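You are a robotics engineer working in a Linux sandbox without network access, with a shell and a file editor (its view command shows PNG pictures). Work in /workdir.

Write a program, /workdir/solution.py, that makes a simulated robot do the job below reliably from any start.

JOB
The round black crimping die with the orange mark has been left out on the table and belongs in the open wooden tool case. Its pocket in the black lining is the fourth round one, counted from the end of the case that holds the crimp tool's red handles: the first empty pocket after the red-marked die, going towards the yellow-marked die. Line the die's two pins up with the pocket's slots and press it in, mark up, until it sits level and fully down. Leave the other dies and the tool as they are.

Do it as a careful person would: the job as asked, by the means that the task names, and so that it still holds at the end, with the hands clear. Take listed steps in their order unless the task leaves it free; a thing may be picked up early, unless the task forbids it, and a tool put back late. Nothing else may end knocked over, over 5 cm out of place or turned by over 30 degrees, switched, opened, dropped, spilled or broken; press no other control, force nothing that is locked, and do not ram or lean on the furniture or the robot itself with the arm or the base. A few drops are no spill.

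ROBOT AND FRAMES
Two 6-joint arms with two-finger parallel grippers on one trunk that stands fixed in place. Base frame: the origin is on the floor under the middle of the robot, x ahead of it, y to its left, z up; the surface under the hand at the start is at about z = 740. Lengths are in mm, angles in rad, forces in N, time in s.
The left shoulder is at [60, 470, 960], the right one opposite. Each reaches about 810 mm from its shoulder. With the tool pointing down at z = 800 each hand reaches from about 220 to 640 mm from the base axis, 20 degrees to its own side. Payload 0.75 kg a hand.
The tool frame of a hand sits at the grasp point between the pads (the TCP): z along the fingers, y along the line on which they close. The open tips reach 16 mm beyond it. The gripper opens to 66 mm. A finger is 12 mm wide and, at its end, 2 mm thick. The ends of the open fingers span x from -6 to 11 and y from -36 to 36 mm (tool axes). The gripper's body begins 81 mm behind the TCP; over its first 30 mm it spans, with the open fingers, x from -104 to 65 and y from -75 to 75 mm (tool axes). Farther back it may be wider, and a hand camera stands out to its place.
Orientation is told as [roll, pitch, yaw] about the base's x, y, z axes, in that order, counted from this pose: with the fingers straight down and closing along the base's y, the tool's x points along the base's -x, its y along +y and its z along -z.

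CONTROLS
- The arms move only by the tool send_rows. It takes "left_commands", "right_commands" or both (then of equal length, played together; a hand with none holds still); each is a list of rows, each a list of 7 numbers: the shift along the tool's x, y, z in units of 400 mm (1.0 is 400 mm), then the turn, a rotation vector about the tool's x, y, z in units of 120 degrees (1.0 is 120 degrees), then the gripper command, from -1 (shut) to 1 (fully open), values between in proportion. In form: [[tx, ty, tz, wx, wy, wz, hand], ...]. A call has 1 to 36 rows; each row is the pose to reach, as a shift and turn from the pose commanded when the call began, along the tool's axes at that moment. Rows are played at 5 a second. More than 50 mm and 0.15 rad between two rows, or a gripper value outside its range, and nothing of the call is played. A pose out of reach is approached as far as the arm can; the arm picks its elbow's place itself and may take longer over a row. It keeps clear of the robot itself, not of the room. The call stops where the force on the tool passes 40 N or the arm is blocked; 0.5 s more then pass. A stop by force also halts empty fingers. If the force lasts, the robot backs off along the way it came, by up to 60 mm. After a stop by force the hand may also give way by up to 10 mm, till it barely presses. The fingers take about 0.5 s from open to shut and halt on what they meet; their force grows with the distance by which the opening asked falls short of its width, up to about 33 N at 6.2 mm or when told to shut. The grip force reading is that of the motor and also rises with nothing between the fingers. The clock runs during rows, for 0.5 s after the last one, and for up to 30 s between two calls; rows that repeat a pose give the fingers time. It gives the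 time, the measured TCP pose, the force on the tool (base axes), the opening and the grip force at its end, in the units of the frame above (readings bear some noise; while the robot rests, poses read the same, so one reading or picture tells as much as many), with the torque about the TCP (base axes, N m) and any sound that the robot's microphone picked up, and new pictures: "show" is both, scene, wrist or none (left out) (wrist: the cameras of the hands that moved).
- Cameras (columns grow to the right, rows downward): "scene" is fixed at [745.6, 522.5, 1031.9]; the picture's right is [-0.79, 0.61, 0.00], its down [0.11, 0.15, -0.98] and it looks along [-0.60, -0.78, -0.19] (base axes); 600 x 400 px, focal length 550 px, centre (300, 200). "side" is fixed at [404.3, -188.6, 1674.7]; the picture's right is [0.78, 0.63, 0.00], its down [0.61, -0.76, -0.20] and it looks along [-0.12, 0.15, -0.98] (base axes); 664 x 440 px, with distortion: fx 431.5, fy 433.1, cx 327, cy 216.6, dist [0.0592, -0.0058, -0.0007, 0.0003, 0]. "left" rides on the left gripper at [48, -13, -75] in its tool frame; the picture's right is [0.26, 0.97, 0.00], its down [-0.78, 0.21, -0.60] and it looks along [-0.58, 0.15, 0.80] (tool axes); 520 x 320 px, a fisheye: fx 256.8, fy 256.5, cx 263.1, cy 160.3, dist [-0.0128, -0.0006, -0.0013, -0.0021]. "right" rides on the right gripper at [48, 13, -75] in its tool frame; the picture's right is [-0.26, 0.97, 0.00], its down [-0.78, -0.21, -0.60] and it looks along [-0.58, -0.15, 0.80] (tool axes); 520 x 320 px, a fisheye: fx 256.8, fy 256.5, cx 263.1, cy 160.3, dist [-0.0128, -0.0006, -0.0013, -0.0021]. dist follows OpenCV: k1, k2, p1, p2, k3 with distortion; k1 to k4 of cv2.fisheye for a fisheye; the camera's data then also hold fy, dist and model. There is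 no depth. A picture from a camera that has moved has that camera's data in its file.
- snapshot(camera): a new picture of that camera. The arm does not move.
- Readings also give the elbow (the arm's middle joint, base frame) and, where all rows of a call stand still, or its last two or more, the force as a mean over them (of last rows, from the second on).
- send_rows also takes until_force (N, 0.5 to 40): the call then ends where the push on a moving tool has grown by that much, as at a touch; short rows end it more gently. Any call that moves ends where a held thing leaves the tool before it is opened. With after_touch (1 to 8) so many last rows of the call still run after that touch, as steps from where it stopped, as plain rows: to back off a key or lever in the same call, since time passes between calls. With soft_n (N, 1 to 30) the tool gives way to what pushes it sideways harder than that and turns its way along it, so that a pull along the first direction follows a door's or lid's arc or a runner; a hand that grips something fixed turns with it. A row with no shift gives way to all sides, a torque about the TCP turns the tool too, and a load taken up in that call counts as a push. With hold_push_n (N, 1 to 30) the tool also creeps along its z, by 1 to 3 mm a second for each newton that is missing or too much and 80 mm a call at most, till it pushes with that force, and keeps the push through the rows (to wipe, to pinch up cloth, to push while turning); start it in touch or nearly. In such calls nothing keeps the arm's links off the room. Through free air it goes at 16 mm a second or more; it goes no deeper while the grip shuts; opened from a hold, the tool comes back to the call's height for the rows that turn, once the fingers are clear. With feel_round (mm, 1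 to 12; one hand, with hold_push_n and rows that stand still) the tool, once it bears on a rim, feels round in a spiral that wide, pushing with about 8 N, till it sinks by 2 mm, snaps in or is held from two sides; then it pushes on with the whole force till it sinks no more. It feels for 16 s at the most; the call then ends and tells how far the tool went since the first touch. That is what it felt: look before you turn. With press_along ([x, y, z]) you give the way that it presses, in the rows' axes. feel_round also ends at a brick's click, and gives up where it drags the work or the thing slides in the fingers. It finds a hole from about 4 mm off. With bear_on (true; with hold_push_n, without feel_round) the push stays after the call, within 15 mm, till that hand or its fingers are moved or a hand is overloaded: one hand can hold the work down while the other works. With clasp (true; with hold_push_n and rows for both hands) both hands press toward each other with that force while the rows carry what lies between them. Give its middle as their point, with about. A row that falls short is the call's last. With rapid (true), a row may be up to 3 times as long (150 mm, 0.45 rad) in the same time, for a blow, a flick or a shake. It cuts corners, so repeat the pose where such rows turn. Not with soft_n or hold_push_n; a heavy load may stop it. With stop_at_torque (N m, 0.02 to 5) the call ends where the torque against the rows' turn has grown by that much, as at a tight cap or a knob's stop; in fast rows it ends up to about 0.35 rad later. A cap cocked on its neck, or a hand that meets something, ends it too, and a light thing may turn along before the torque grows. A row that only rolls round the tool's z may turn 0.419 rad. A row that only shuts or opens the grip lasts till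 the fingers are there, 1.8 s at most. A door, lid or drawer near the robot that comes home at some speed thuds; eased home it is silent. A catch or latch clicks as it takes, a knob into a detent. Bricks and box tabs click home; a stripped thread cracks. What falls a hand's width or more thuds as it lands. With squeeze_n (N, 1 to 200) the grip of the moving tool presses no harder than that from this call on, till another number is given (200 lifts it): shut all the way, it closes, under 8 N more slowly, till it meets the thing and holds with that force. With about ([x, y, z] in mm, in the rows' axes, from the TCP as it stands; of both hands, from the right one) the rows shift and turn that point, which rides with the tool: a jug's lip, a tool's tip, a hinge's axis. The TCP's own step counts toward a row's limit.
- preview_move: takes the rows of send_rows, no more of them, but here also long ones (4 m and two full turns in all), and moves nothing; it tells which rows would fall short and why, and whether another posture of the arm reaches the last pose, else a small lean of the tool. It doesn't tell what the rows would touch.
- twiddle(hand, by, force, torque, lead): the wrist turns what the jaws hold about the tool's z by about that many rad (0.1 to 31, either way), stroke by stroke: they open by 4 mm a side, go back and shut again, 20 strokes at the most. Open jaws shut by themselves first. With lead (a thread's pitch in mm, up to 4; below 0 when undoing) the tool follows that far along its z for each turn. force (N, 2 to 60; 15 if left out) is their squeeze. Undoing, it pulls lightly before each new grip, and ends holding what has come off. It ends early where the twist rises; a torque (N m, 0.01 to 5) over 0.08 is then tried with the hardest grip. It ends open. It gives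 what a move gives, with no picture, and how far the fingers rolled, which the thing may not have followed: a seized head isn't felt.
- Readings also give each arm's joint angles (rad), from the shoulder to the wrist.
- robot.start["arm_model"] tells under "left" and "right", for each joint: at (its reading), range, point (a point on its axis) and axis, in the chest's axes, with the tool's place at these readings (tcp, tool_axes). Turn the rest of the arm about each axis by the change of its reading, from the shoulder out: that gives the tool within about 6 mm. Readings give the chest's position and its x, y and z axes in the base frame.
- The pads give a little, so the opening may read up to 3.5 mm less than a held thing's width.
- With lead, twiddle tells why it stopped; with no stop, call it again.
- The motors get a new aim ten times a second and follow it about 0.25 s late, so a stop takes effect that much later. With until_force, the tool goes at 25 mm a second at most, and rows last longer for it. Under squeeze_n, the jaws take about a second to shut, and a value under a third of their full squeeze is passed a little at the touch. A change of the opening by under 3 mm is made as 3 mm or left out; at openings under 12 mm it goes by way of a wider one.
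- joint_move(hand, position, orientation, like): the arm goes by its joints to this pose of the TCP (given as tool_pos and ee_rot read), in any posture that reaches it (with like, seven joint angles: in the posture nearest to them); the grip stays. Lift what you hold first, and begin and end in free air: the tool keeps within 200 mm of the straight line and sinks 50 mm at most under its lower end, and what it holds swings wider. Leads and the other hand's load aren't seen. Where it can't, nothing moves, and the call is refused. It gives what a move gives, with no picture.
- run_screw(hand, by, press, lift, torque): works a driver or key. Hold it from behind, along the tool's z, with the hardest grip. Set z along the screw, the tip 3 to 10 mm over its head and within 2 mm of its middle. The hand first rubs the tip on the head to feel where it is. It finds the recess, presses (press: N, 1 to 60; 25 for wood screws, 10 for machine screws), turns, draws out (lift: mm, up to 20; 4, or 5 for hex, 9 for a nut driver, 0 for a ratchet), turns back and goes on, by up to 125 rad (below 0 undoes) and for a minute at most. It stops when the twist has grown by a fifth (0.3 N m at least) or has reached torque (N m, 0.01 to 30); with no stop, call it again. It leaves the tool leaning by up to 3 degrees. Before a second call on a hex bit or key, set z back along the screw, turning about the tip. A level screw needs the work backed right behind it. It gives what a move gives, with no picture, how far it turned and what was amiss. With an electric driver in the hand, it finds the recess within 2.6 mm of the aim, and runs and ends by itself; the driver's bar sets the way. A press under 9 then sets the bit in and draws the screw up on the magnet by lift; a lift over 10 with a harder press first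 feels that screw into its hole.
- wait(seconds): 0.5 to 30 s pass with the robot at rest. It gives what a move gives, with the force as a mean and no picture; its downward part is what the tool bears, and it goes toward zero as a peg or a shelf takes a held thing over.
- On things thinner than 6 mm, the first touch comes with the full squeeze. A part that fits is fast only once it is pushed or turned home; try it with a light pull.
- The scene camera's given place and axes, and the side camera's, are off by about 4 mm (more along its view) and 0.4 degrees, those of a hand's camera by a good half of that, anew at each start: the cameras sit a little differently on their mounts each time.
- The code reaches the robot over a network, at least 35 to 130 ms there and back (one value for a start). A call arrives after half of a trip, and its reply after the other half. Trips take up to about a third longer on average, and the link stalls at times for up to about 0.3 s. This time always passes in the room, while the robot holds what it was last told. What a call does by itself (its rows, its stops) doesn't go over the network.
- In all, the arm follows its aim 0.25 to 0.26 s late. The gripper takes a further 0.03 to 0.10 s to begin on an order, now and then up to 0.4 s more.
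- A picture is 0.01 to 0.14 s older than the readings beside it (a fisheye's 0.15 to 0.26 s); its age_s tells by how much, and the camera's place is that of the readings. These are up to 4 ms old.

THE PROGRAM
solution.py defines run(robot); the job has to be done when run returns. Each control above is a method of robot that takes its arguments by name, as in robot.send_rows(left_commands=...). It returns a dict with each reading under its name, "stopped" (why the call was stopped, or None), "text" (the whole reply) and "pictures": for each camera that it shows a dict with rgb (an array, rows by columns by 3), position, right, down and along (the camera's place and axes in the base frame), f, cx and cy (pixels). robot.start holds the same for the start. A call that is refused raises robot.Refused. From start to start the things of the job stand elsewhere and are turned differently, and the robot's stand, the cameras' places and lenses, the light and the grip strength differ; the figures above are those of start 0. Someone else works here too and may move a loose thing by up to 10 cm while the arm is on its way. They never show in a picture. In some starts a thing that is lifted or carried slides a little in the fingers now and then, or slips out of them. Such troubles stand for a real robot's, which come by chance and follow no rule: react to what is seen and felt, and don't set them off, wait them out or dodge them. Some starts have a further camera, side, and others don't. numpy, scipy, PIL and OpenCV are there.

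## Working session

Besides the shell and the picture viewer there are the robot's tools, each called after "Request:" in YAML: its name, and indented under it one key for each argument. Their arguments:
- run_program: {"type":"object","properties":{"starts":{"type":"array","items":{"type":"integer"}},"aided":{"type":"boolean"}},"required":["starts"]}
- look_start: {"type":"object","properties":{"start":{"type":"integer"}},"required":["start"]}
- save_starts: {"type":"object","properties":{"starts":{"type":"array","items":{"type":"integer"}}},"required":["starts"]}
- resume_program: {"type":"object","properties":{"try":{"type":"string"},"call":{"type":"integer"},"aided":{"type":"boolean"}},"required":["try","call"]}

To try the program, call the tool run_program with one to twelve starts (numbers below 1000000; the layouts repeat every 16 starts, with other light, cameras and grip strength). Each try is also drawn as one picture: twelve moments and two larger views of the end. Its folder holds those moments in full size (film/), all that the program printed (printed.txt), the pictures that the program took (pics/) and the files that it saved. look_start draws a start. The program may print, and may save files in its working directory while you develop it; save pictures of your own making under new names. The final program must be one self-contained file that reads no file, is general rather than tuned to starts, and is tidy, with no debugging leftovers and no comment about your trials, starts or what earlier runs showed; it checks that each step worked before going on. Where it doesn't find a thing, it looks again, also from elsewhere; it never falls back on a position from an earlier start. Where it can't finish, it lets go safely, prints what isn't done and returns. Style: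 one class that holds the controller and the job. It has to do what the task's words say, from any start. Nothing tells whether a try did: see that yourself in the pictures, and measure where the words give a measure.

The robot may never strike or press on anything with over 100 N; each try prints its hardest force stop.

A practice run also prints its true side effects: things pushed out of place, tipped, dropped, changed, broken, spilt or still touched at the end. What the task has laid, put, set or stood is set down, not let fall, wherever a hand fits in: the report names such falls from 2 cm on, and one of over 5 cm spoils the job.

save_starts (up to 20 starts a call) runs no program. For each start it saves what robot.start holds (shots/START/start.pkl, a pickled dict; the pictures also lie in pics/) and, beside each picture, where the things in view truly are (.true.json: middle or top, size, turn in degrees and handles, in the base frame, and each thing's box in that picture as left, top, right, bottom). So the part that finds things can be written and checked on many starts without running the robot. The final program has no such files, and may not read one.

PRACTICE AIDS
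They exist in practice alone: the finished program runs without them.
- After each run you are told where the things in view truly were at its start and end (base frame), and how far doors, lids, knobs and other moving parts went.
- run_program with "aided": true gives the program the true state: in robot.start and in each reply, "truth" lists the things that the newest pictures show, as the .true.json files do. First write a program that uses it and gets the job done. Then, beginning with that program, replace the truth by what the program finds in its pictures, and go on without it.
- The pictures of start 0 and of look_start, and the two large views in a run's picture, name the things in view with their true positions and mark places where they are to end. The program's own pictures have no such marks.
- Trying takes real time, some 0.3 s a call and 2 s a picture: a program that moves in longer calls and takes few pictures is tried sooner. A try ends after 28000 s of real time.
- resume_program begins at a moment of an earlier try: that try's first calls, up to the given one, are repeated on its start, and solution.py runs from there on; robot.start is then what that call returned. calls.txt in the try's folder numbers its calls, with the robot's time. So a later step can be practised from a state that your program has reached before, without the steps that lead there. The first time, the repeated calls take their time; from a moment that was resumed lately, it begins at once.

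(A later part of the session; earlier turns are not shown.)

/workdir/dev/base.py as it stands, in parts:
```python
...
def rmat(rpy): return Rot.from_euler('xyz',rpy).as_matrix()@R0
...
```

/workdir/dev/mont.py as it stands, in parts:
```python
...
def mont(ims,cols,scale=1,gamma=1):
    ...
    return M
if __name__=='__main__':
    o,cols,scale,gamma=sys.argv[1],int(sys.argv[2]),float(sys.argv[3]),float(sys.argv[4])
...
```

View /workdir/pics/m.png

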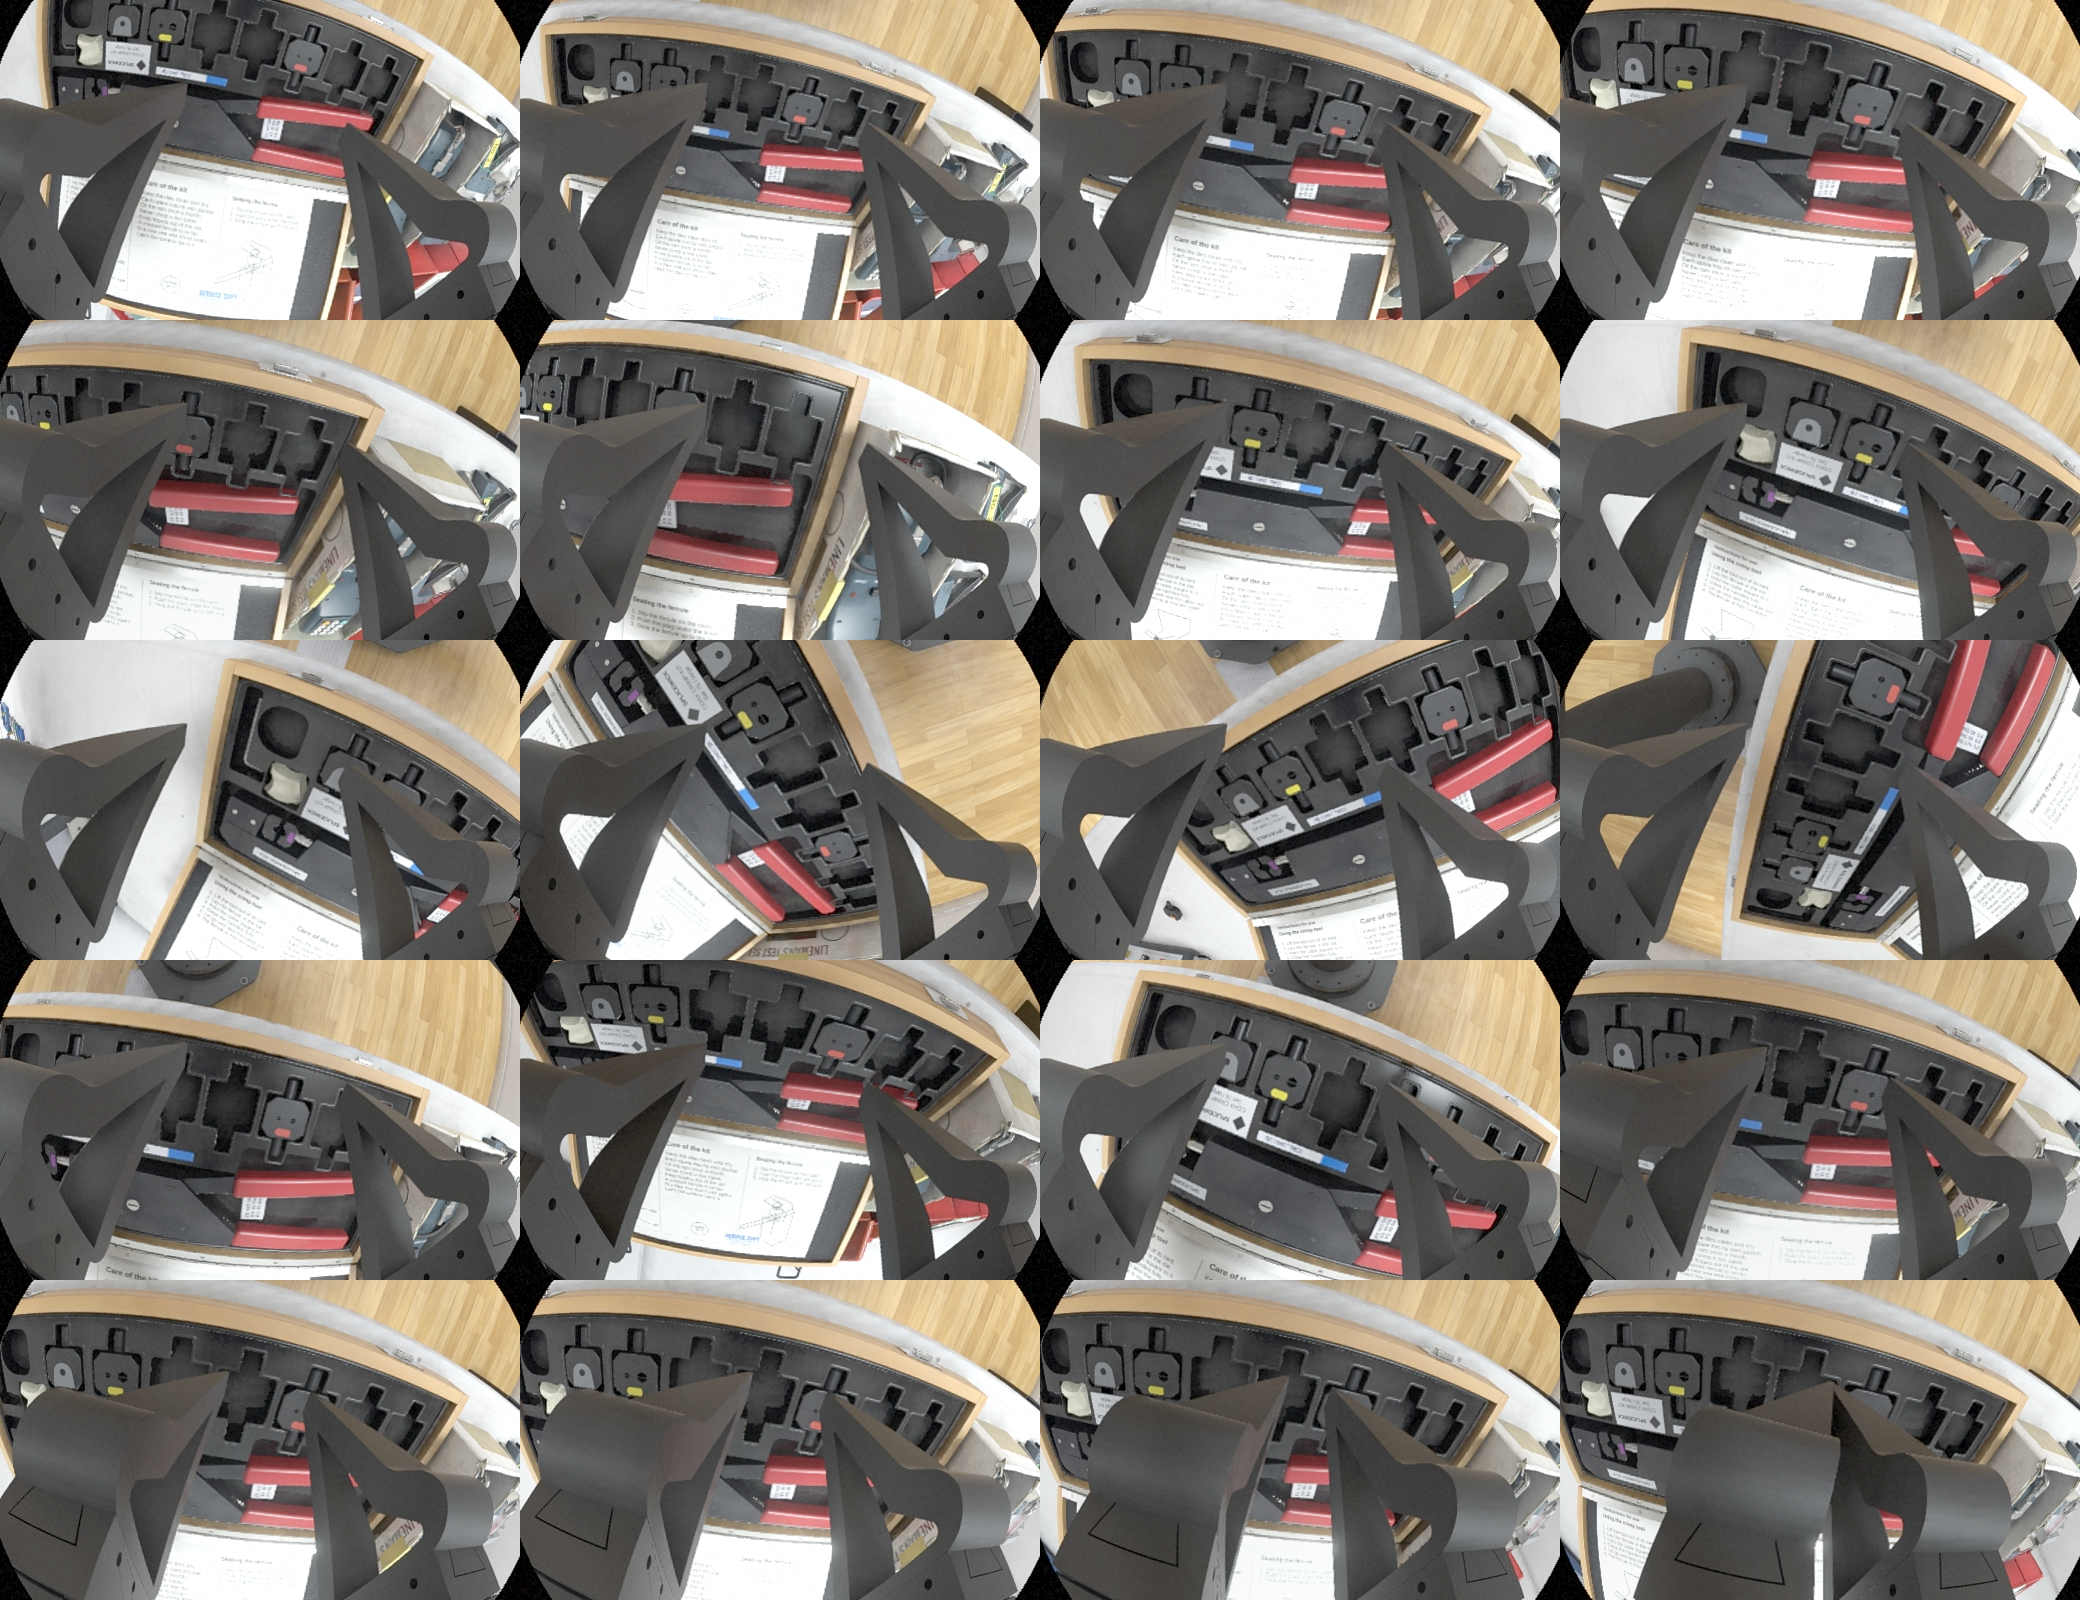

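```bash
cd /workdir; cat > dev/cam.py <<'E'
import numpy as np, cv2, pickle
from scipy.spatial.transform import Rotation as Rot
class Cam:
    def __init__(s,pic):
        s.pic=pic; s.rgb=pic['rgb']; s.p=np.array(pic['position'],float)
        s.R=Rot.from_matrix(np.array([pic['right'],pic['down'],pic['along']]).T).as_matrix()
        s.f=np.array([pic['f'],pic.get('fy',pic['f'])]); s.c=np.array([pic['cx'],pic['cy']]); s.k=pic.get('dist',np.zeros(4))
    def proj(s,X,p=None,R=None):
        p=s.p if p is None else p; R=s.R if R is None else R
        Y=(X-p)@R
        r=np.hypot(Y[...,0],Y[...,1])+1e-12; th=np.arctan2(r,Y[...,2]); t2=th*th;k=s.k
        td=th*(1+t2*(k[0]+t2*(k[1]+t2*(k[2]+t2*k[3]))))
        return Y[...,:2]*(td/r)[...,None]*s.f+s.c
    def ray(s,uv):
        m=(np.asarray(uv,float)-s.c)/s.f; td=np.linalg.norm(m,axis=-1)+1e-12; th=td.copy();k=s.k
        for i in range(8):
            t2=th*th; th=td/(1+t2*(k[0]+t2*(k[1]+t2*(k[2]+t2*k[3]))))
        return np.concatenate([m*(np.sin(th)/td)[...,None],np.cos(th)[...,None]],-1)@s.R.T
    def onz(s,uv,z):
        d=s.ray(uv); return s.p+d*((z-s.p[2])/d[...,2])[...,None]
    def ortho(s,x0,x1,y0,y1,z,res,img=None):
        xs=np.arange(x0,x1,1/res);ys=np.arange(y0,y1,1/res)
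        X=np.stack(np.broadcast_arrays(xs[:,None],ys[None],z),-1).astype(float)
        uv=s.proj(X).astype(np.float32)
        return cv2.remap(s.rgb if img is None else img,uv[...,0],uv[...,1],cv2.INTER_CUBIC)
def pics(run,h):
    L=pickle.load(open(f'runs/{run}/log.pkl','rb'))
    return [Cam(r['pictures'][h]) for t,r in L if h in r.get('pictures',{})]
def show(name,im,gamma=0.6):
    cv2.imwrite(name,(255*(np.clip(im,0,255)/255.)**gamma).astype(np.uint8)[...,::-1] if im.ndim==3 else (255*(np.clip(im,0,255)/255.)**gamma).astype(np.uint8))
E
cat > dev/ba.py <<'E'
import sys; sys.path.insert(0,'dev')
from cam import *
from scipy.optimize import least_squares
from scipy.sparse import lil_matrix
np.set_printoptions(suppress=True,linewidth=200,precision=2)
C=pics('003_start1','left')[0:16]+pics('003_start1','right')[-3:]
# finger masks (open)
def fmask(h):
    m=np.full((320,520),255,np.uint8)
    for P in ([(0,95),(60,95),(140,82),(192,80),(188,115),(100,320),(0,320)],[(335,118),(352,118),(450,190),(520,190),(520,320),(365,320)]):
        P=np.array(P); 
        if h=='right': P[:,0]=526-P[:,0]
        cv2.fillPoly(m,[P],0)
    return m
M=[fmask('left')]*16+[fmask('right')]*3
B=(310,520,-55,345);res=3
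sift=cv2.SIFT_create(4000,contrastThreshold=0.01)
K=[]
for c,m in zip(C,M):
    o=c.ortho(*B,762,res); mm=cv2.erode(c.ortho(*B,762,res,m),np.ones((15,15)))
    g=(255*(cv2.cvtColor(o,cv2.COLOR_RGB2GRAY)/255.)**0.5).astype(np.uint8)
    kp,de=sift.detectAndCompute(g,(mm>200).astype(np.uint8))
    xy=np.array([[B[0]+k.pt[1]/res,B[2]+k.pt[0]/res,762] for k in kp])
    K.append((xy,de,c.proj(xy)))
par={}
def find(a):
    while par.setdefault(a,a)!=a: a=par[a]
    return a
for i in range(len(C)):
  for j in range(i):
    mt=cv2.BFMatcher().knnMatch(K[i][1],K[j][1],k=2)
    g=[(a.queryIdx,a.trainIdx) for a,b in mt if a.distance<0.75*b.distance and np.linalg.norm(K[i][0][a.queryIdx]-K[j][0][a.trainIdx])<25]
    if len(g)<12: continue
    g=np.array(g); H,inl=cv2.findHomography(K[i][0][g[:,0],:2],K[j][0][g[:,1],:2],cv2.RANSAC,1.5)
    for a,b in g[inl[:,0]>0]: par[find((i,a))]=find((j,b))
T={}
for k in list(par): T.setdefault(find(k),[]).append(k)
T=[t for t in T.values() if len(t)>=3 and len({a for a,b in t})==len(t)]
print(len(T))
X0=np.array([np.mean([K[a][0][b] for a,b in t],0) for t in T])
ob=[(a,n,K[a][2][b]) for n,t in enumerate(T) for a,b in t]
ci=np.array([o[0] for o in ob]);pi=np.array([o[1] for o in ob]);uv=np.array([o[2] for o in ob])
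print(np.bincount(ci))
nc=len(C)
def unpack(v): return v[:nc*6].reshape(nc,6),v[nc*6:].reshape(-1,3)
def f(v):
    cp,X=unpack(v); r=np.zeros_like(uv)
    for i,c in enumerate(C):
        k=ci==i; r[k]=c.proj(X[pi[k]],c.p+cp[i,:3],Rot.from_rotvec(cp[i,3:]/200).as_matrix()@c.R)-uv[k]
    return np.r_[r.ravel()/0.3,cp.ravel()/15]
S=lil_matrix((2*len(ob)+6*nc,6*nc+X0.size))
for n in range(len(ob)):
    S[2*n:2*n+2,6*ci[n]:6*ci[n]+6]=1;S[2*n:2*n+2,6*nc+3*pi[n]:6*nc+3*pi[n]+3]=1
for n in range(6*nc):S[2*len(ob)+n,n]=1
v=np.r_[np.zeros(6*nc),X0.ravel()]
v=least_squares(f,v,jac_sparsity=S,max_nfev=30,x_scale='jac').x
r=least_squares(f,v,jac_sparsity=S,loss='soft_l1',max_nfev=150,x_scale='jac')
cp,X=unpack(r.x); print(np.median(abs(r.fun))*0.3)
for i,c in enumerate(C):
    print(i,cp[i,:3],np.degrees(cp[i,3:]/200))
    c.p=c.p+cp[i,:3];c.R=Rot.from_rotvec(cp[i,3:]/200).as_matrix()@c.R
pickle.dump((C,M,X,np.bincount(pi)),open('dev/ba.pkl','wb'))
E
time python3 dev/ba.py
```

```text
612
[185 251 202 188 192  70  37 131 163  76 186 249 162 120 187 128  20  53  79]
0.14214726706288872
0 [ 1.37  1.59 -4.72] [ 1.08 -1.17  0.49]
1 [ 0.83  0.71 -2.68] [ 0.66 -0.62 -0.26]
2 [ 2.4   2.24 -2.11] [ 0.28 -0.51 -0.5 ]
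3 [ 0.91  1.26 -0.97] [ 0.19 -0.24 -0.7 ]
4 [-0.34  0.17 -1.44] [ 0.3  -0.1  -0.69]
5 [ 1.87 -0.75 -1.96] [ 0.43  0.42 -0.86]
6 [ 0.71 -3.47 -4.13] [ 1.88  0.28 -0.78]
7 [-0.02  2.09  0.24] [ 0.03 -0.54 -0.63]
8 [-1.51  2.   -0.32] [ 0.25  0.1  -0.71]
9 [-3.81  2.75 -0.28] [ 0.09  0.58 -0.94]
10 [-1.78  2.21  0.62] [-0.4  -0.08 -0.89]
11 [-1.24 -0.84 -1.1 ] [ 0.76 -0.02 -0.57]
12 [-1.2  -2.39 -0.93] [ 0.24 -0.28 -0.69]
13 [-0.82  0.44 -3.73] [ 1.31 -0.29 -0.84]
14 [ 1.3  -0.98  1.98] [-1.19  0.04 -1.06]
15 [-2.75 -0.2  -3.77] [ 1.43  0.39 -0.84]
16 [ 6.6  -6.74  7.53] [-4.92  1.86  3.16]
17 [ 7.83 -9.09  4.96] [-5.03  1.63  3.37]
18 [  8.53 -12.     4.17] [-4.56  1.81  3.61]
real	0m11.824s
user	0m18.001s
sys	0m0.526s
```

```bash
cd /workdir; cat > dev/ba2.py <<'E'
import sys; sys.path.insert(0,'dev')
from cam import *
np.set_printoptions(suppress=True,linewidth=200,precision=2)
C,M,X,n=pickle.load(open('dev/ba.pkl','rb'))
# lining plane by robust fit
k=(X[:,0]<440)&(X[:,0]>350)&(n>=4)
P=X[k];w=np.ones(len(P))
for i in range(30):
    A=np.c_[P[:,0]-400,P[:,1]-150,np.ones(len(P))]
    c=np.linalg.lstsq(A*w[:,None],P[:,2]*w,rcond=None)[0]; r=P[:,2]-A@c; w=1/np.sqrt(1+(r/0.4)**2)
print(c,np.percentile(r,[10,25,50,75,90]))
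nrm=np.array([-c[0],-c[1],1]);nrm/=np.linalg.norm(nrm)
R=Rot.align_vectors([[0,0,1]],[nrm])[0].as_matrix(); o=np.array([400,150,c[2]])
T=lambda p:(p-o)@R.T+[400,150,762]
X=T(X)
for cc in C: cc.p=T(cc.p);cc.R=R@cc.R
pickle.dump((C,M,X,n),open('dev/ba2.pkl','wb'))
B=(320,530,-50,340);res=5
S=[]
for cc,m in zip(C,M):
    o=cc.ortho(*B,762,res).astype(np.float32); mm=cv2.erode(cc.ortho(*B,762,res,m),np.ones((15,15)))>200
    xs=np.arange(B[0],B[1],1/res);ys=np.arange(B[2],B[3],1/res)
    d2=(xs[:,None]-cc.p[0])**2+(ys[None]-cc.p[1])**2+(cc.p[2]-762)**2
    S.append((o,mm*(1e4/d2)**5))
W=sum(s[1] for s in S);O=sum(s[0]*s[1][...,None] for s in S)/(W[...,None]+1e-12)
O=(255*(O.clip(0,255)/255)**0.6).astype(np.uint8)
for p,m in zip(X,n):
    if m>=5: 
        q=(int((p[1]-B[2])*res),int((p[0]-B[0])*res)); cv2.circle(O,q,2,(0,255,0),-1); cv2.putText(O,'%.1f'%(p[2]-762),q,0,0.4,(0,255,255))
cv2.imwrite('pics/m.png',O[...,::-1])
E
python3 dev/ba2.py
```

```text
[ -0.02  -0.04 763.73] [-1.57 -0.59 -0.03  0.47  1.  ]
```

View /workdir/pics/m.png

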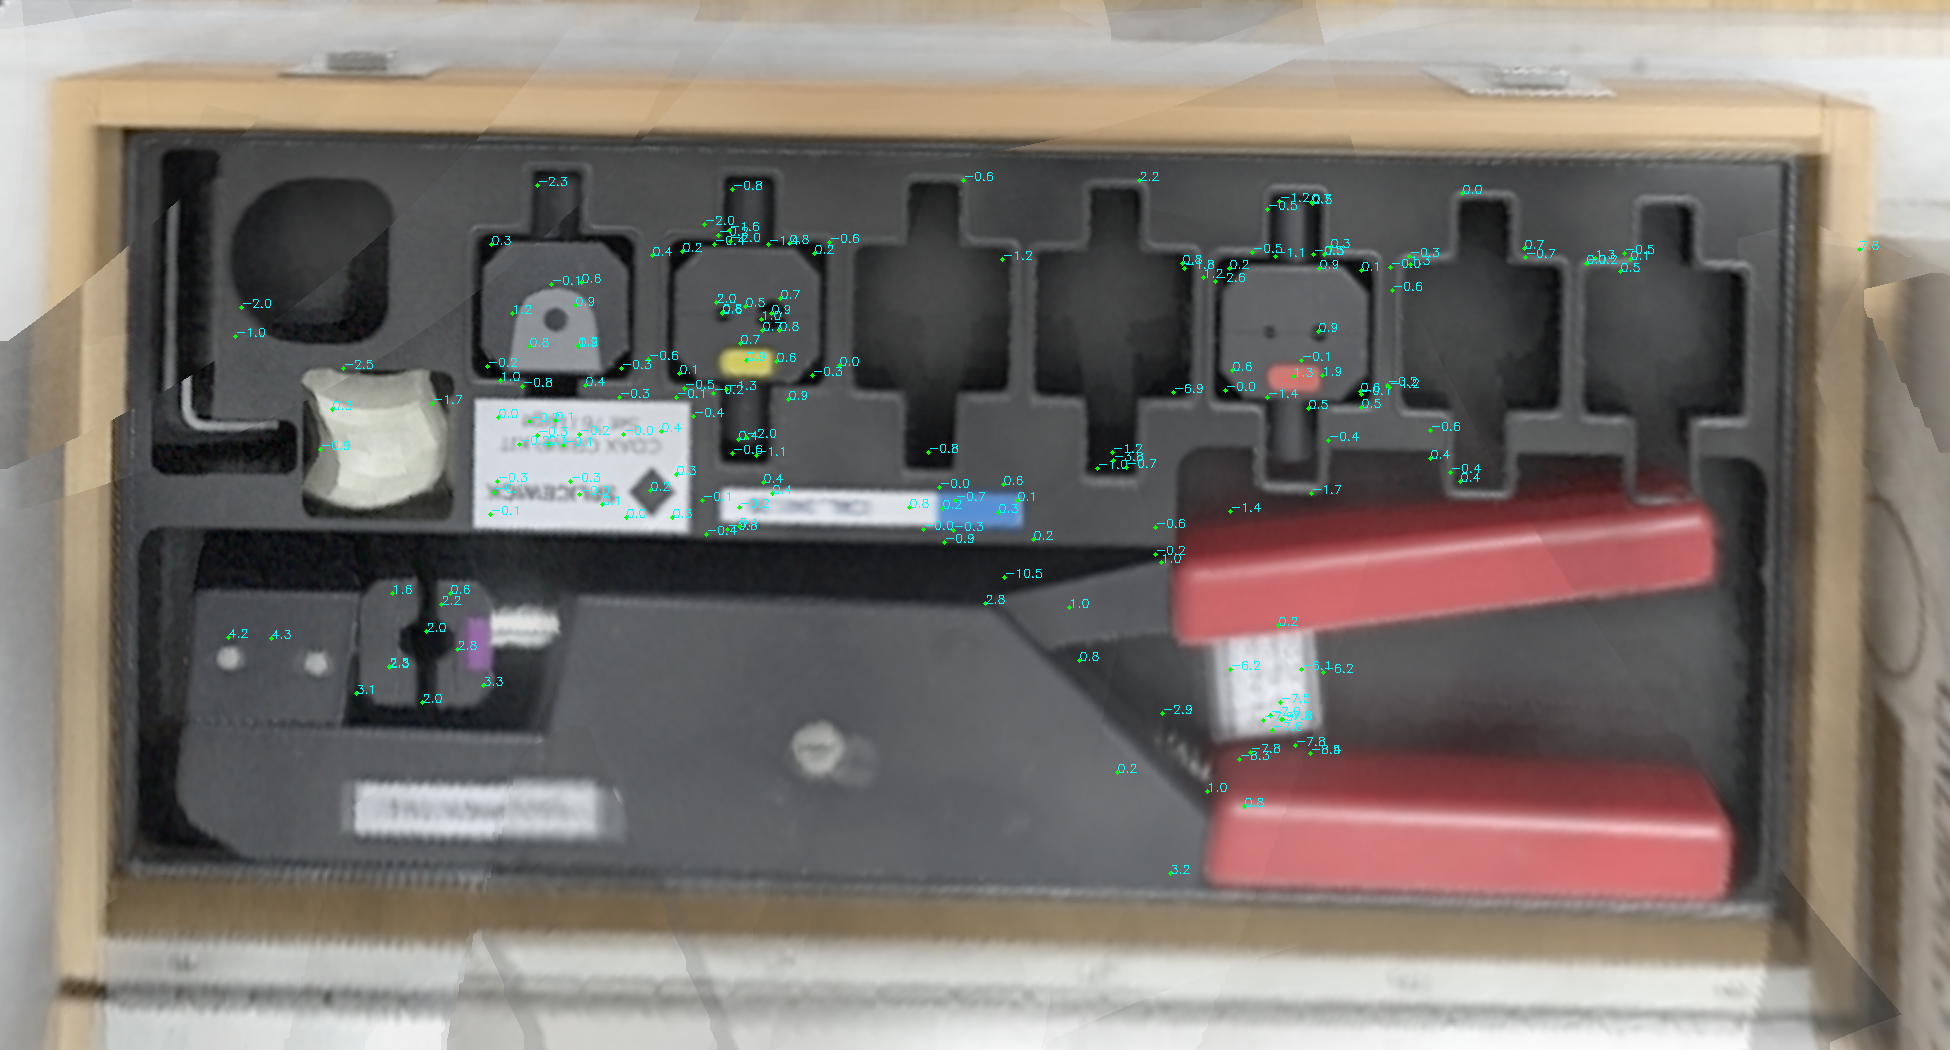

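```bash
cd /workdir; cat > dev/a3.py <<'E'
import sys; sys.path.insert(0,'dev')
from cam import *; from mont import mont
ims=[]
for run,D,idx in [('002_start0',(461,-288),[3,4,5,6]),('003_start1',(513,-208),[2,3,4,5,6,8])]:
    C=pics(run,'right')
    for i in idx:
        c=C[i]; u=c.proj(np.array([*D,746.])).astype(int)
        im=np.pad(c.rgb,((100,100),(100,100),(0,0)))
        if i==8: u=np.array([250,110])
        ims.append(im[u[1]+30:u[1]+170,u[0]+20:u[0]+180,::-1])
cv2.imwrite('pics/m.png',mont(ims,4,3,0.55))
E
python3 dev/a3.py
```

```text
(no output)
```

View /workdir/pics/m.png

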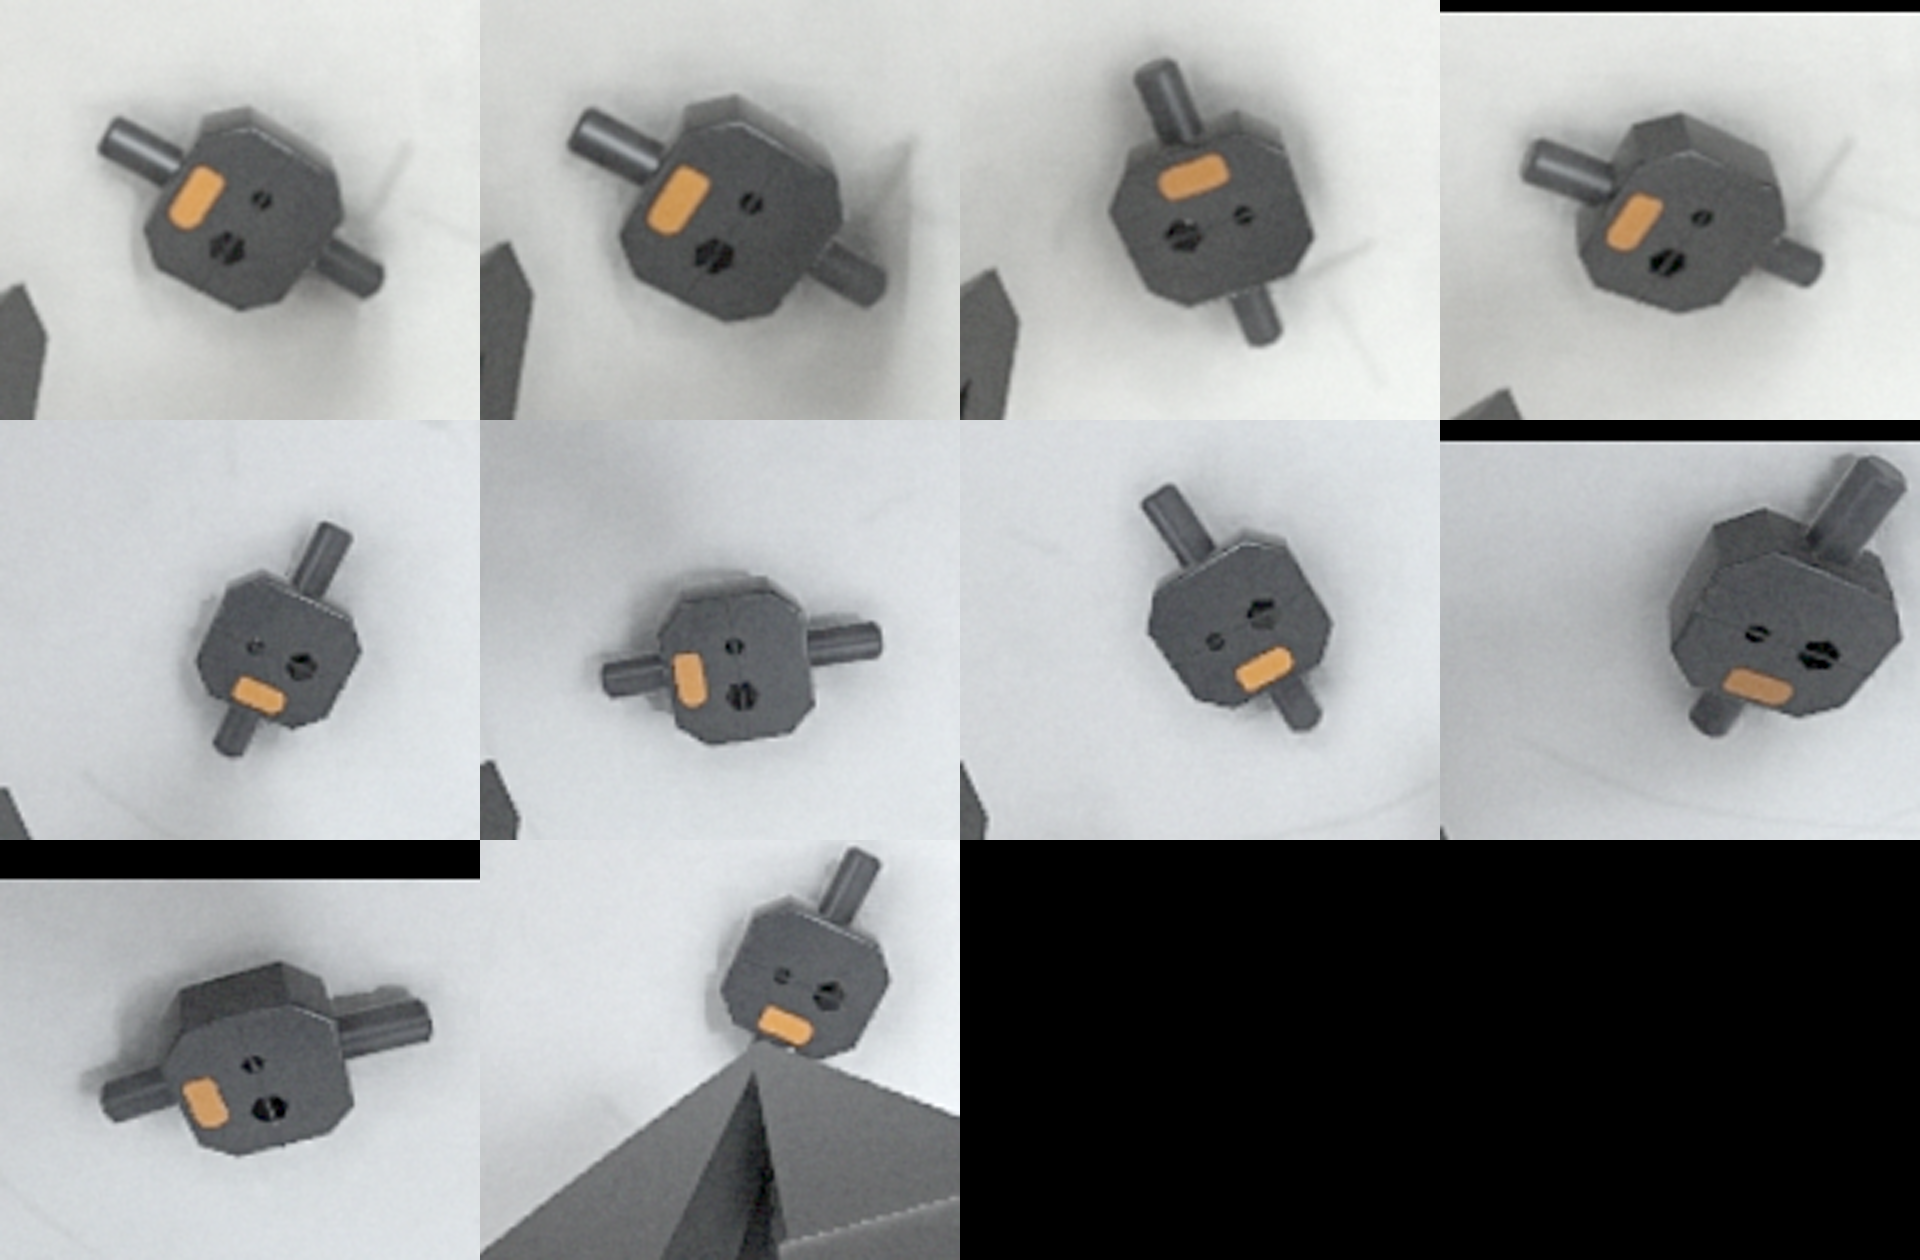

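```bash
cd /workdir; cat > dev/diefit.py <<'E'
import sys; sys.path.insert(0,'dev')
from cam import *; from mont import mont
from scipy.optimize import least_squares
from scipy.ndimage import map_coordinates, gaussian_filter
np.set_printoptions(suppress=True,linewidth=200,precision=2)
def parts(g):
    b,cx,cy,r,L,h=g[:6]; a=15
    o=[(b,a-cy),(b-cx,a),(-b+cx,a),(-b,a-cy)]; o+=[(-x,-y) for x,y in o]
    body=np.array([(x,y,z) for z in (0,h) for x,y in o])
    an=np.arange(16)*np.pi/8
    pins=[np.array([(s*x,r*np.cos(t),h/2+r*np.sin(t)) for x in (b-1,L) for t in an]) for s in (1,-1)]
    return [body]+pins
def mark(g):
    m,w,l,rr=g[6:10];h=g[5]
    P=[]
    for sx,sy,a0 in ((1,1,0),(-1,1,1),(-1,-1,2),(1,-1,3)):
        for t in (0,0.25,.5,.75,1): P.append((m+sx*(w-rr)+rr*np.cos((a0+t)*np.pi/2),sy*(l-rr)+rr*np.sin((a0+t)*np.pi/2),h+g[10]))
    return np.array(P)
def allv(g): return np.vstack(parts(g)+[mark(g)])
def samples(c,g,R,t):
    PP=parts(g); U=[c.proj(p@R.T+t).astype(np.float32) for p in PP]; H=[cv2.convexHull(u,returnPoints=False)[:,0] for u in U]
    out=[];off=0
    for i,(u,h) in enumerate(zip(U,H)):
        for a,b in zip(h,np.roll(h,-1)):
            n=np.linalg.norm(u[a]-u[b]); k=max(1,int(n/2))
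            for s in (np.arange(k)+.5)/k:
                q=u[a]+(u[b]-u[a])*s
                if n>8 and min(s,1-s)*n<1.5: continue
                if all(cv2.pointPolygonTest(U[j][H[j]],(float(q[0]),float(q[1])),True)<-2.5 for j in range(3) if j!=i):
                    d=(u[b]-u[a])/n; nn=np.array([d[1],-d[0]]); nn*=np.sign(nn@(q-u.mean(0)))
                    out.append((a+off,b+off,s,*nn))
        off+=len(u)
    u=c.proj(mark(g)@R.T+t)
    for a in range(len(u)):
        b=(a+1)%len(u); n=np.linalg.norm(u[a]-u[b]); k=max(1,int(n/2))
        for s in (np.arange(k)+.5)/k:
            d=(u[b]-u[a])/n; nn=np.array([d[1],-d[0]]); nn*=-np.sign(nn@(u[a]-u.mean(0)))
            out.append((a+off,b+off,s,*nn))
    return np.array(out)
def edges(G,u,n,rng):
    s=np.arange(-rng-1,rng+1.01,0.25); Q=u[:,None]+n[:,None]*s[None,:,None]
    v=map_coordinates(G,[Q[...,1],Q[...,0]],order=3,prefilter=False); d=v[:,4:]-v[:,:-4]; s=s[2:-2]
    k=d[:,1:-1].argmax(1)+1;i=np.arange(len(u)); a,b,c=d[i,k-1],d[i,k],d[i,k+1]
    return u+n*(s[k]+0.25*np.clip(0.5*(a-c)/np.minimum(a-2*b+c,-1e-6),-1,1))[:,None],b
if __name__=='__main__':
  V=[]
  for run,D,yaw,idx in [('002_start0',(461,-288),-143,[2,3,4,5,6]),('003_start1',(513,-208),-35,[2,3,4,5,6,7])]:
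    C=pics(run,'right')
    for i in idx:
        c=C[i]; f=c.rgb.astype(float); o=(f[...,0]-f[...,2]>60)&(f[...,0]>1.3*f[...,1])&(f[...,1]>1.4*f[...,2])
        u0=c.proj(np.array([*D,746.])); ys,xs=np.nonzero(o); k=np.hypot(xs-u0[0],ys-u0[1])<60
        m=c.onz(np.array([xs[k].mean(),ys[k].mean()]),752); R=Rot.from_euler('z',yaw,degrees=True).as_matrix()
        V.append([c,R,m-R@[9,0,12],f.mean(2),run=='003_start1'])
  g=np.array([13.5,6,6,3.5,27,12,9,2.5,5,1.5,0.1]); g0=g.copy(); bias=np.zeros(2)
  for it,rng in enumerate([9,7,5,4,3,2,2,2,2]):
    S=[]
    for c,R,t,G,_ in V:
        s=samples(c,g,R,t); A=allv(g); P=A[s[:,0].astype(int)]*(1-s[:,2:3])+A[s[:,1].astype(int)]*s[:,2:3]
        e,w=edges(G,c.proj(P@R.T+t),s[:,3:],rng); S.append((s,e))
    def f(v):
        gg=g+v[:11];A=allv(gg);r=[(gg-g0)/(np.array([2,2,2,1,.01,.5,2,2,2,2,.3]) if it>3 else 0.01)*0.3]
        for i,((c,R,t,G,b),(s,e)) in enumerate(zip(V,S)):
            d=v[13+6*i:19+6*i]; P=A[s[:,0].astype(int)]*(1-s[:,2:3])+A[s[:,1].astype(int)]*s[:,2:3]
            r.append(((c.proj(P@(Rot.from_rotvec(d[3:]).as_matrix()@R).T+t+d[:3])-e)*s[:,3:]).sum(1)+(v[11+b] if it>3 else 0)); r.append(d[3:]*10)
        return np.concatenate(r)
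    r=least_squares(f,np.zeros(13+6*len(V)),loss='cauchy',f_scale=max(.3,rng/4),max_nfev=15); g=g+r.x[:11]
    for i,v in enumerate(V):
        d=r.x[13+6*i:19+6*i]; v[1]=Rot.from_rotvec(d[3:]).as_matrix()@v[1]; v[2]=v[2]+d[:3]
    print(g,r.x[11:13],np.median(abs(r.fun)))
  ims=[]
  for c,R,t,G,_ in V:
    print(t,Rot.from_matrix(R).as_euler('zyx',degrees=True))
    xs=np.arange(-20,20,.1); X=np.stack(np.broadcast_arrays(xs[:,None],xs[None],g[5]),-1)@R.T+t; uv=c.proj(X).astype(np.float32)
    ims.append(cv2.remap(c.rgb,uv[...,0],uv[...,1],cv2.INTER_CUBIC).astype(float))
  M=np.hstack([np.mean(ims[:5],0),np.mean(ims[5:],0)]); M[::50,::5]=(0,255,0);M[::5,::50]=(0,255,0)
  show('pics/m.png',M,0.5)
E
python3 dev/diefit.py
```

```text
[13.53  5.96  5.92  3.54 26.23 11.33  8.98  2.49  5.01  1.51  0.89] [-0. -0.] 0.3808343715638234
[13.51  5.57  5.2   3.65 27.15 11.99  9.03  2.51  5.06  1.5   1.08] [ 1.8  -7.29] 0.26716755987958063
[13.51  5.44  5.19  3.68 27.03 11.99  9.01  2.51  5.1   1.5   1.18] [ -91.21 -133.35] 0.2600266032623907
[13.52  5.39  5.18  3.68 27.02 12.    9.01  2.51  5.12  1.5   1.2 ] [5.55 2.21] 0.25202116783258754
[13.65  5.42  5.25  3.8  27.01 11.96  9.    2.4   5.07  1.68  1.12] [-0.27 -0.21] 0.24302800486879034
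[13.68  5.41  5.31  3.78 27.   11.95  8.99  2.43  5.11  1.71  1.1 ] [-0.21 -0.16] 0.22124656961896372
[13.68  5.4   5.32  3.78 27.   11.99  8.98  2.43  5.11  1.71  1.09] [-0.21 -0.16] 0.21762377688034476
[13.68  5.4   5.32  3.78 27.   11.99  8.98  2.43  5.12  1.71  1.09] [-0.21 -0.16] 0.21688850864867354
[13.67  5.4   5.32  3.78 27.   11.99  8.98  2.43  5.12  1.71  1.09] [-0.21 -0.16] 0.21749148500302132
[ 463.05 -290.55  730.66] [-135.84   -3.03    0.34]
[ 464.18 -288.45  731.48] [-135.79   -2.61   -0.08]
[ 465.2  -287.59  731.85] [-135.97   -2.35   -0.11]
[ 462.25 -285.67  733.9 ] [-136.38   -1.41    0.18]
[ 467.39 -289.91  732.87] [-136.85   -1.22   -2.55]
[ 519.33 -201.72  736.36] [-38.51  -1.23   4.17]
[ 516.15 -200.91  737.57] [-37.34  -0.43   5.21]
[ 518.55 -204.25  736.64] [-40.15   1.16   0.88]
[ 512.85 -192.16  742.03] [-35.68  -1.32   6.26]
[ 513.77 -204.13  739.6 ] [-36.93  -0.64   3.69]
[ 519.2  -201.75  736.99] [-38.31  -1.68   4.74]
```

View /workdir/pics/m.png

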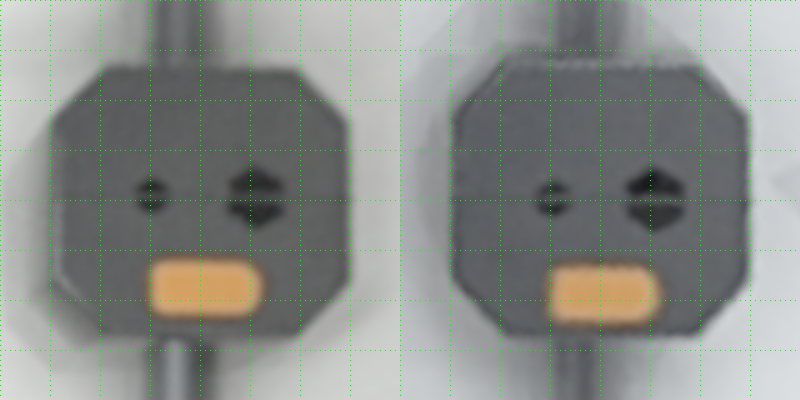

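```bash
cd /workdir; sed -i 's/sy\*(l-rr)+rr\*np.sin((a0+t)\*np.pi\/2),h+g\[10\]/g[10]+sy*(l-rr)+rr*np.sin((a0+t)*np.pi\/2),h+0.1/; s/\[2,2,2,1,.01,.5,2,2,2,2,.3\]/[2,2,2,1,.01,.01,2,2,2,2,2]/; s/(np.array(\[2,2,2,1,.01,.01,2,2,2,2,2\]) if it>3 else 0.01)/np.array([2,2,2,1,.001,.001,2,2,2,2,2])/; s/13.5,6,6,3.5,27,12,9,2.5,5,1.5,0.1/13.5,5.4,5.4,3.7,27,12,9,2.5,5.2,1.5,0.4/' dev/diefit.py; python3 dev/diefit.py | tail -13
```

```text
[13.69  5.54  5.33  3.9  27.   12.    9.08  2.26  4.94  1.55  0.17] [-0.55 -0.5 ] 0.2186186868933101
[13.68  5.51  5.36  3.89 27.   12.    9.07  2.27  4.95  1.56  0.15] [-0.53 -0.48] 0.21817368698435818
[ 462.45 -290.42  732.3 ] [-136.2    -1.55   -0.12]
[ 463.53 -288.35  732.69] [-136.36   -0.67   -0.56]
[ 464.56 -287.46  732.91] [-136.68   -0.29   -0.41]
[ 461.61 -286.    735.32] [-136.68    0.     -1.44]
[ 466.14 -289.72  734.43] [-138.35    1.14   -3.04]
[ 518.57 -201.56  738.4 ] [-38.28  -0.1    5.26]
[ 515.61 -201.35  739.02] [-37.18   0.56   4.58]
[ 518.46 -203.93  737.72] [-40.52   1.45   2.46]
[ 511.75 -192.55  743.42] [-36.39  -1.32   3.06]
[ 512.68 -205.2   741.36] [-36.88   0.12   1.56]
[ 518.42 -201.6   739.02] [-38.07  -0.62   5.94]
```

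View /workdir/pics/m.png

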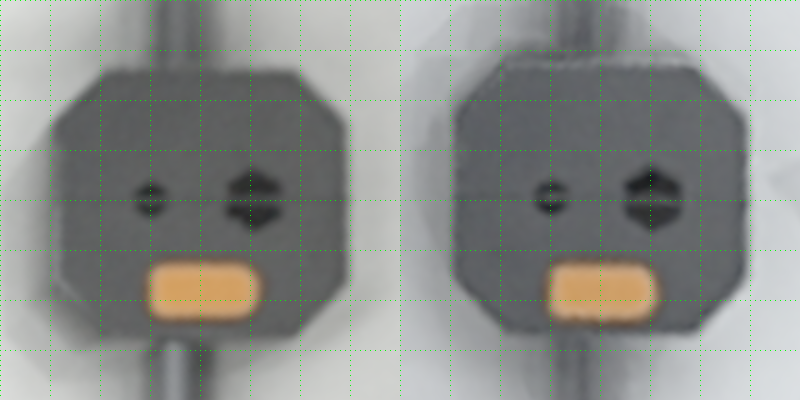

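```bash
cd /workdir; cat > dev/a4.py <<'E'
import sys; sys.path.insert(0,'dev')
from cam import *; from mont import mont; from base import rmat
np.set_printoptions(suppress=True,linewidth=200,precision=3)
L=pickle.load(open('runs/003_start1/log.pkl','rb'))
ims=[];last=None;k=0
for t,r in L:
    if 'right_tool_pos' in r: last=r
    if 'right' in r.get('pictures',{}):
        c=Cam(r['pictures']['right']); p=np.array(last['right_tool_pos']);R=rmat(last['right_ee_rot'])
        print(k,R.T@(c.p-p),Rot.from_matrix(R.T@c.R).as_rotvec(),last['right_opening'])
        if k in(2,7,8):
            im=cv2.resize((255*(c.rgb[40:,100:460]/255)**.55).astype(np.uint8),None,fx=2,fy=2,interpolation=cv2.INTER_CUBIC)[...,::-1].copy()
            for sx in(-6,6):
              for sy in(-1,1):
                for z in (16,0,-16,-32):
                    u=(c.proj(p+R@[sx,sy*last['right_opening']/2,z])-[100,40]+.5)*2; cv2.circle(im,tuple(u.astype(int)),2,(0,0,255) if sx>0 else (0,255,0),-1)
            ims.append(im)
        k+=1
cv2.imwrite('pics/m.png',mont(ims,3))
for i in range(16):
    s=pickle.load(open(f'shots/{i}/start.pkl','rb'))
    for h in ('left','right'):
        c=Cam(s['pictures'][h]); p=np.array(s[h+'_tool_pos']);R=rmat(s[h+'_ee_rot'])
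        if i<4: print(i,h,R.T@(c.p-p),Rot.from_matrix(R.T@c.R).as_rotvec(),c.f,c.c,c.k)
E
python3 dev/a4.py
```

```text
0 [ 47.739  12.515 -74.739] [-0.45  -0.582  1.76 ] 66.1
1 [ 47.188  12.695 -74.436] [-0.45  -0.583  1.759] 66.1
2 [ 47.463  12.414 -74.425] [-0.45  -0.582  1.76 ] 66.1
3 [ 47.479  12.41  -74.444] [-0.45  -0.584  1.759] 66.1
4 [ 47.633  12.727 -74.322] [-0.448 -0.582  1.76 ] 66.1
5 [ 48.24   12.334 -74.634] [-0.451 -0.581  1.76 ] 66.1
6 [ 47.98   12.538 -74.599] [-0.45  -0.584  1.758] 66.1
7 [ 47.623  12.56  -74.538] [-0.45  -0.583  1.759] 33.1
8 [ 47.623  12.56  -74.438] [-0.45  -0.583  1.759] 0.0
9 [ 47.974  12.712 -74.461] [-0.449 -0.583  1.76 ] 66.1
10 [ 48.041  12.571 -74.547] [-0.448 -0.585  1.759] 66.1
11 [ 47.761  12.533 -74.309] [-0.449 -0.583  1.759] 66.1
0 left [ 47.786 -12.568 -74.983] [-0.545 -0.419  1.263] [256.8 256.5] [263.1 160.3] [-0.013 -0.001 -0.001 -0.002]
0 right [ 47.645  12.722 -74.439] [-0.45  -0.582  1.758] [256.8 256.5] [263.1 160.3] [-0.013 -0.001 -0.001 -0.002]
1 left [ 47.701 -12.818 -75.098] [-0.546 -0.419  1.263] [256.8 256.5] [263.1 160.3] [-0.013 -0.001 -0.001 -0.002]
1 right [ 47.739  12.515 -74.739] [-0.45  -0.582  1.76 ] [256.8 256.5] [263.1 160.3] [-0.013 -0.001 -0.001 -0.002]
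2 left [ 47.898 -12.572 -74.909] [-0.544 -0.417  1.263] [256.8 256.5] [263.1 160.3] [-0.013 -0.001 -0.001 -0.002]
2 right [ 47.469  12.532 -74.292] [-0.45  -0.582  1.758] [256.8 256.5] [263.1 160.3] [-0.013 -0.001 -0.001 -0.002]
3 left [ 48.198 -12.448 -74.793] [-0.546 -0.418  1.265] [256.8 256.5] [263.1 160.3] [-0.013 -0.001 -0.001 -0.002]
3 right [ 47.468  12.53  -74.039] [-0.449 -0.582  1.759] [256.8 256.5] [263.1 160.3] [-0.013 -0.001 -0.001 -0.002]
```

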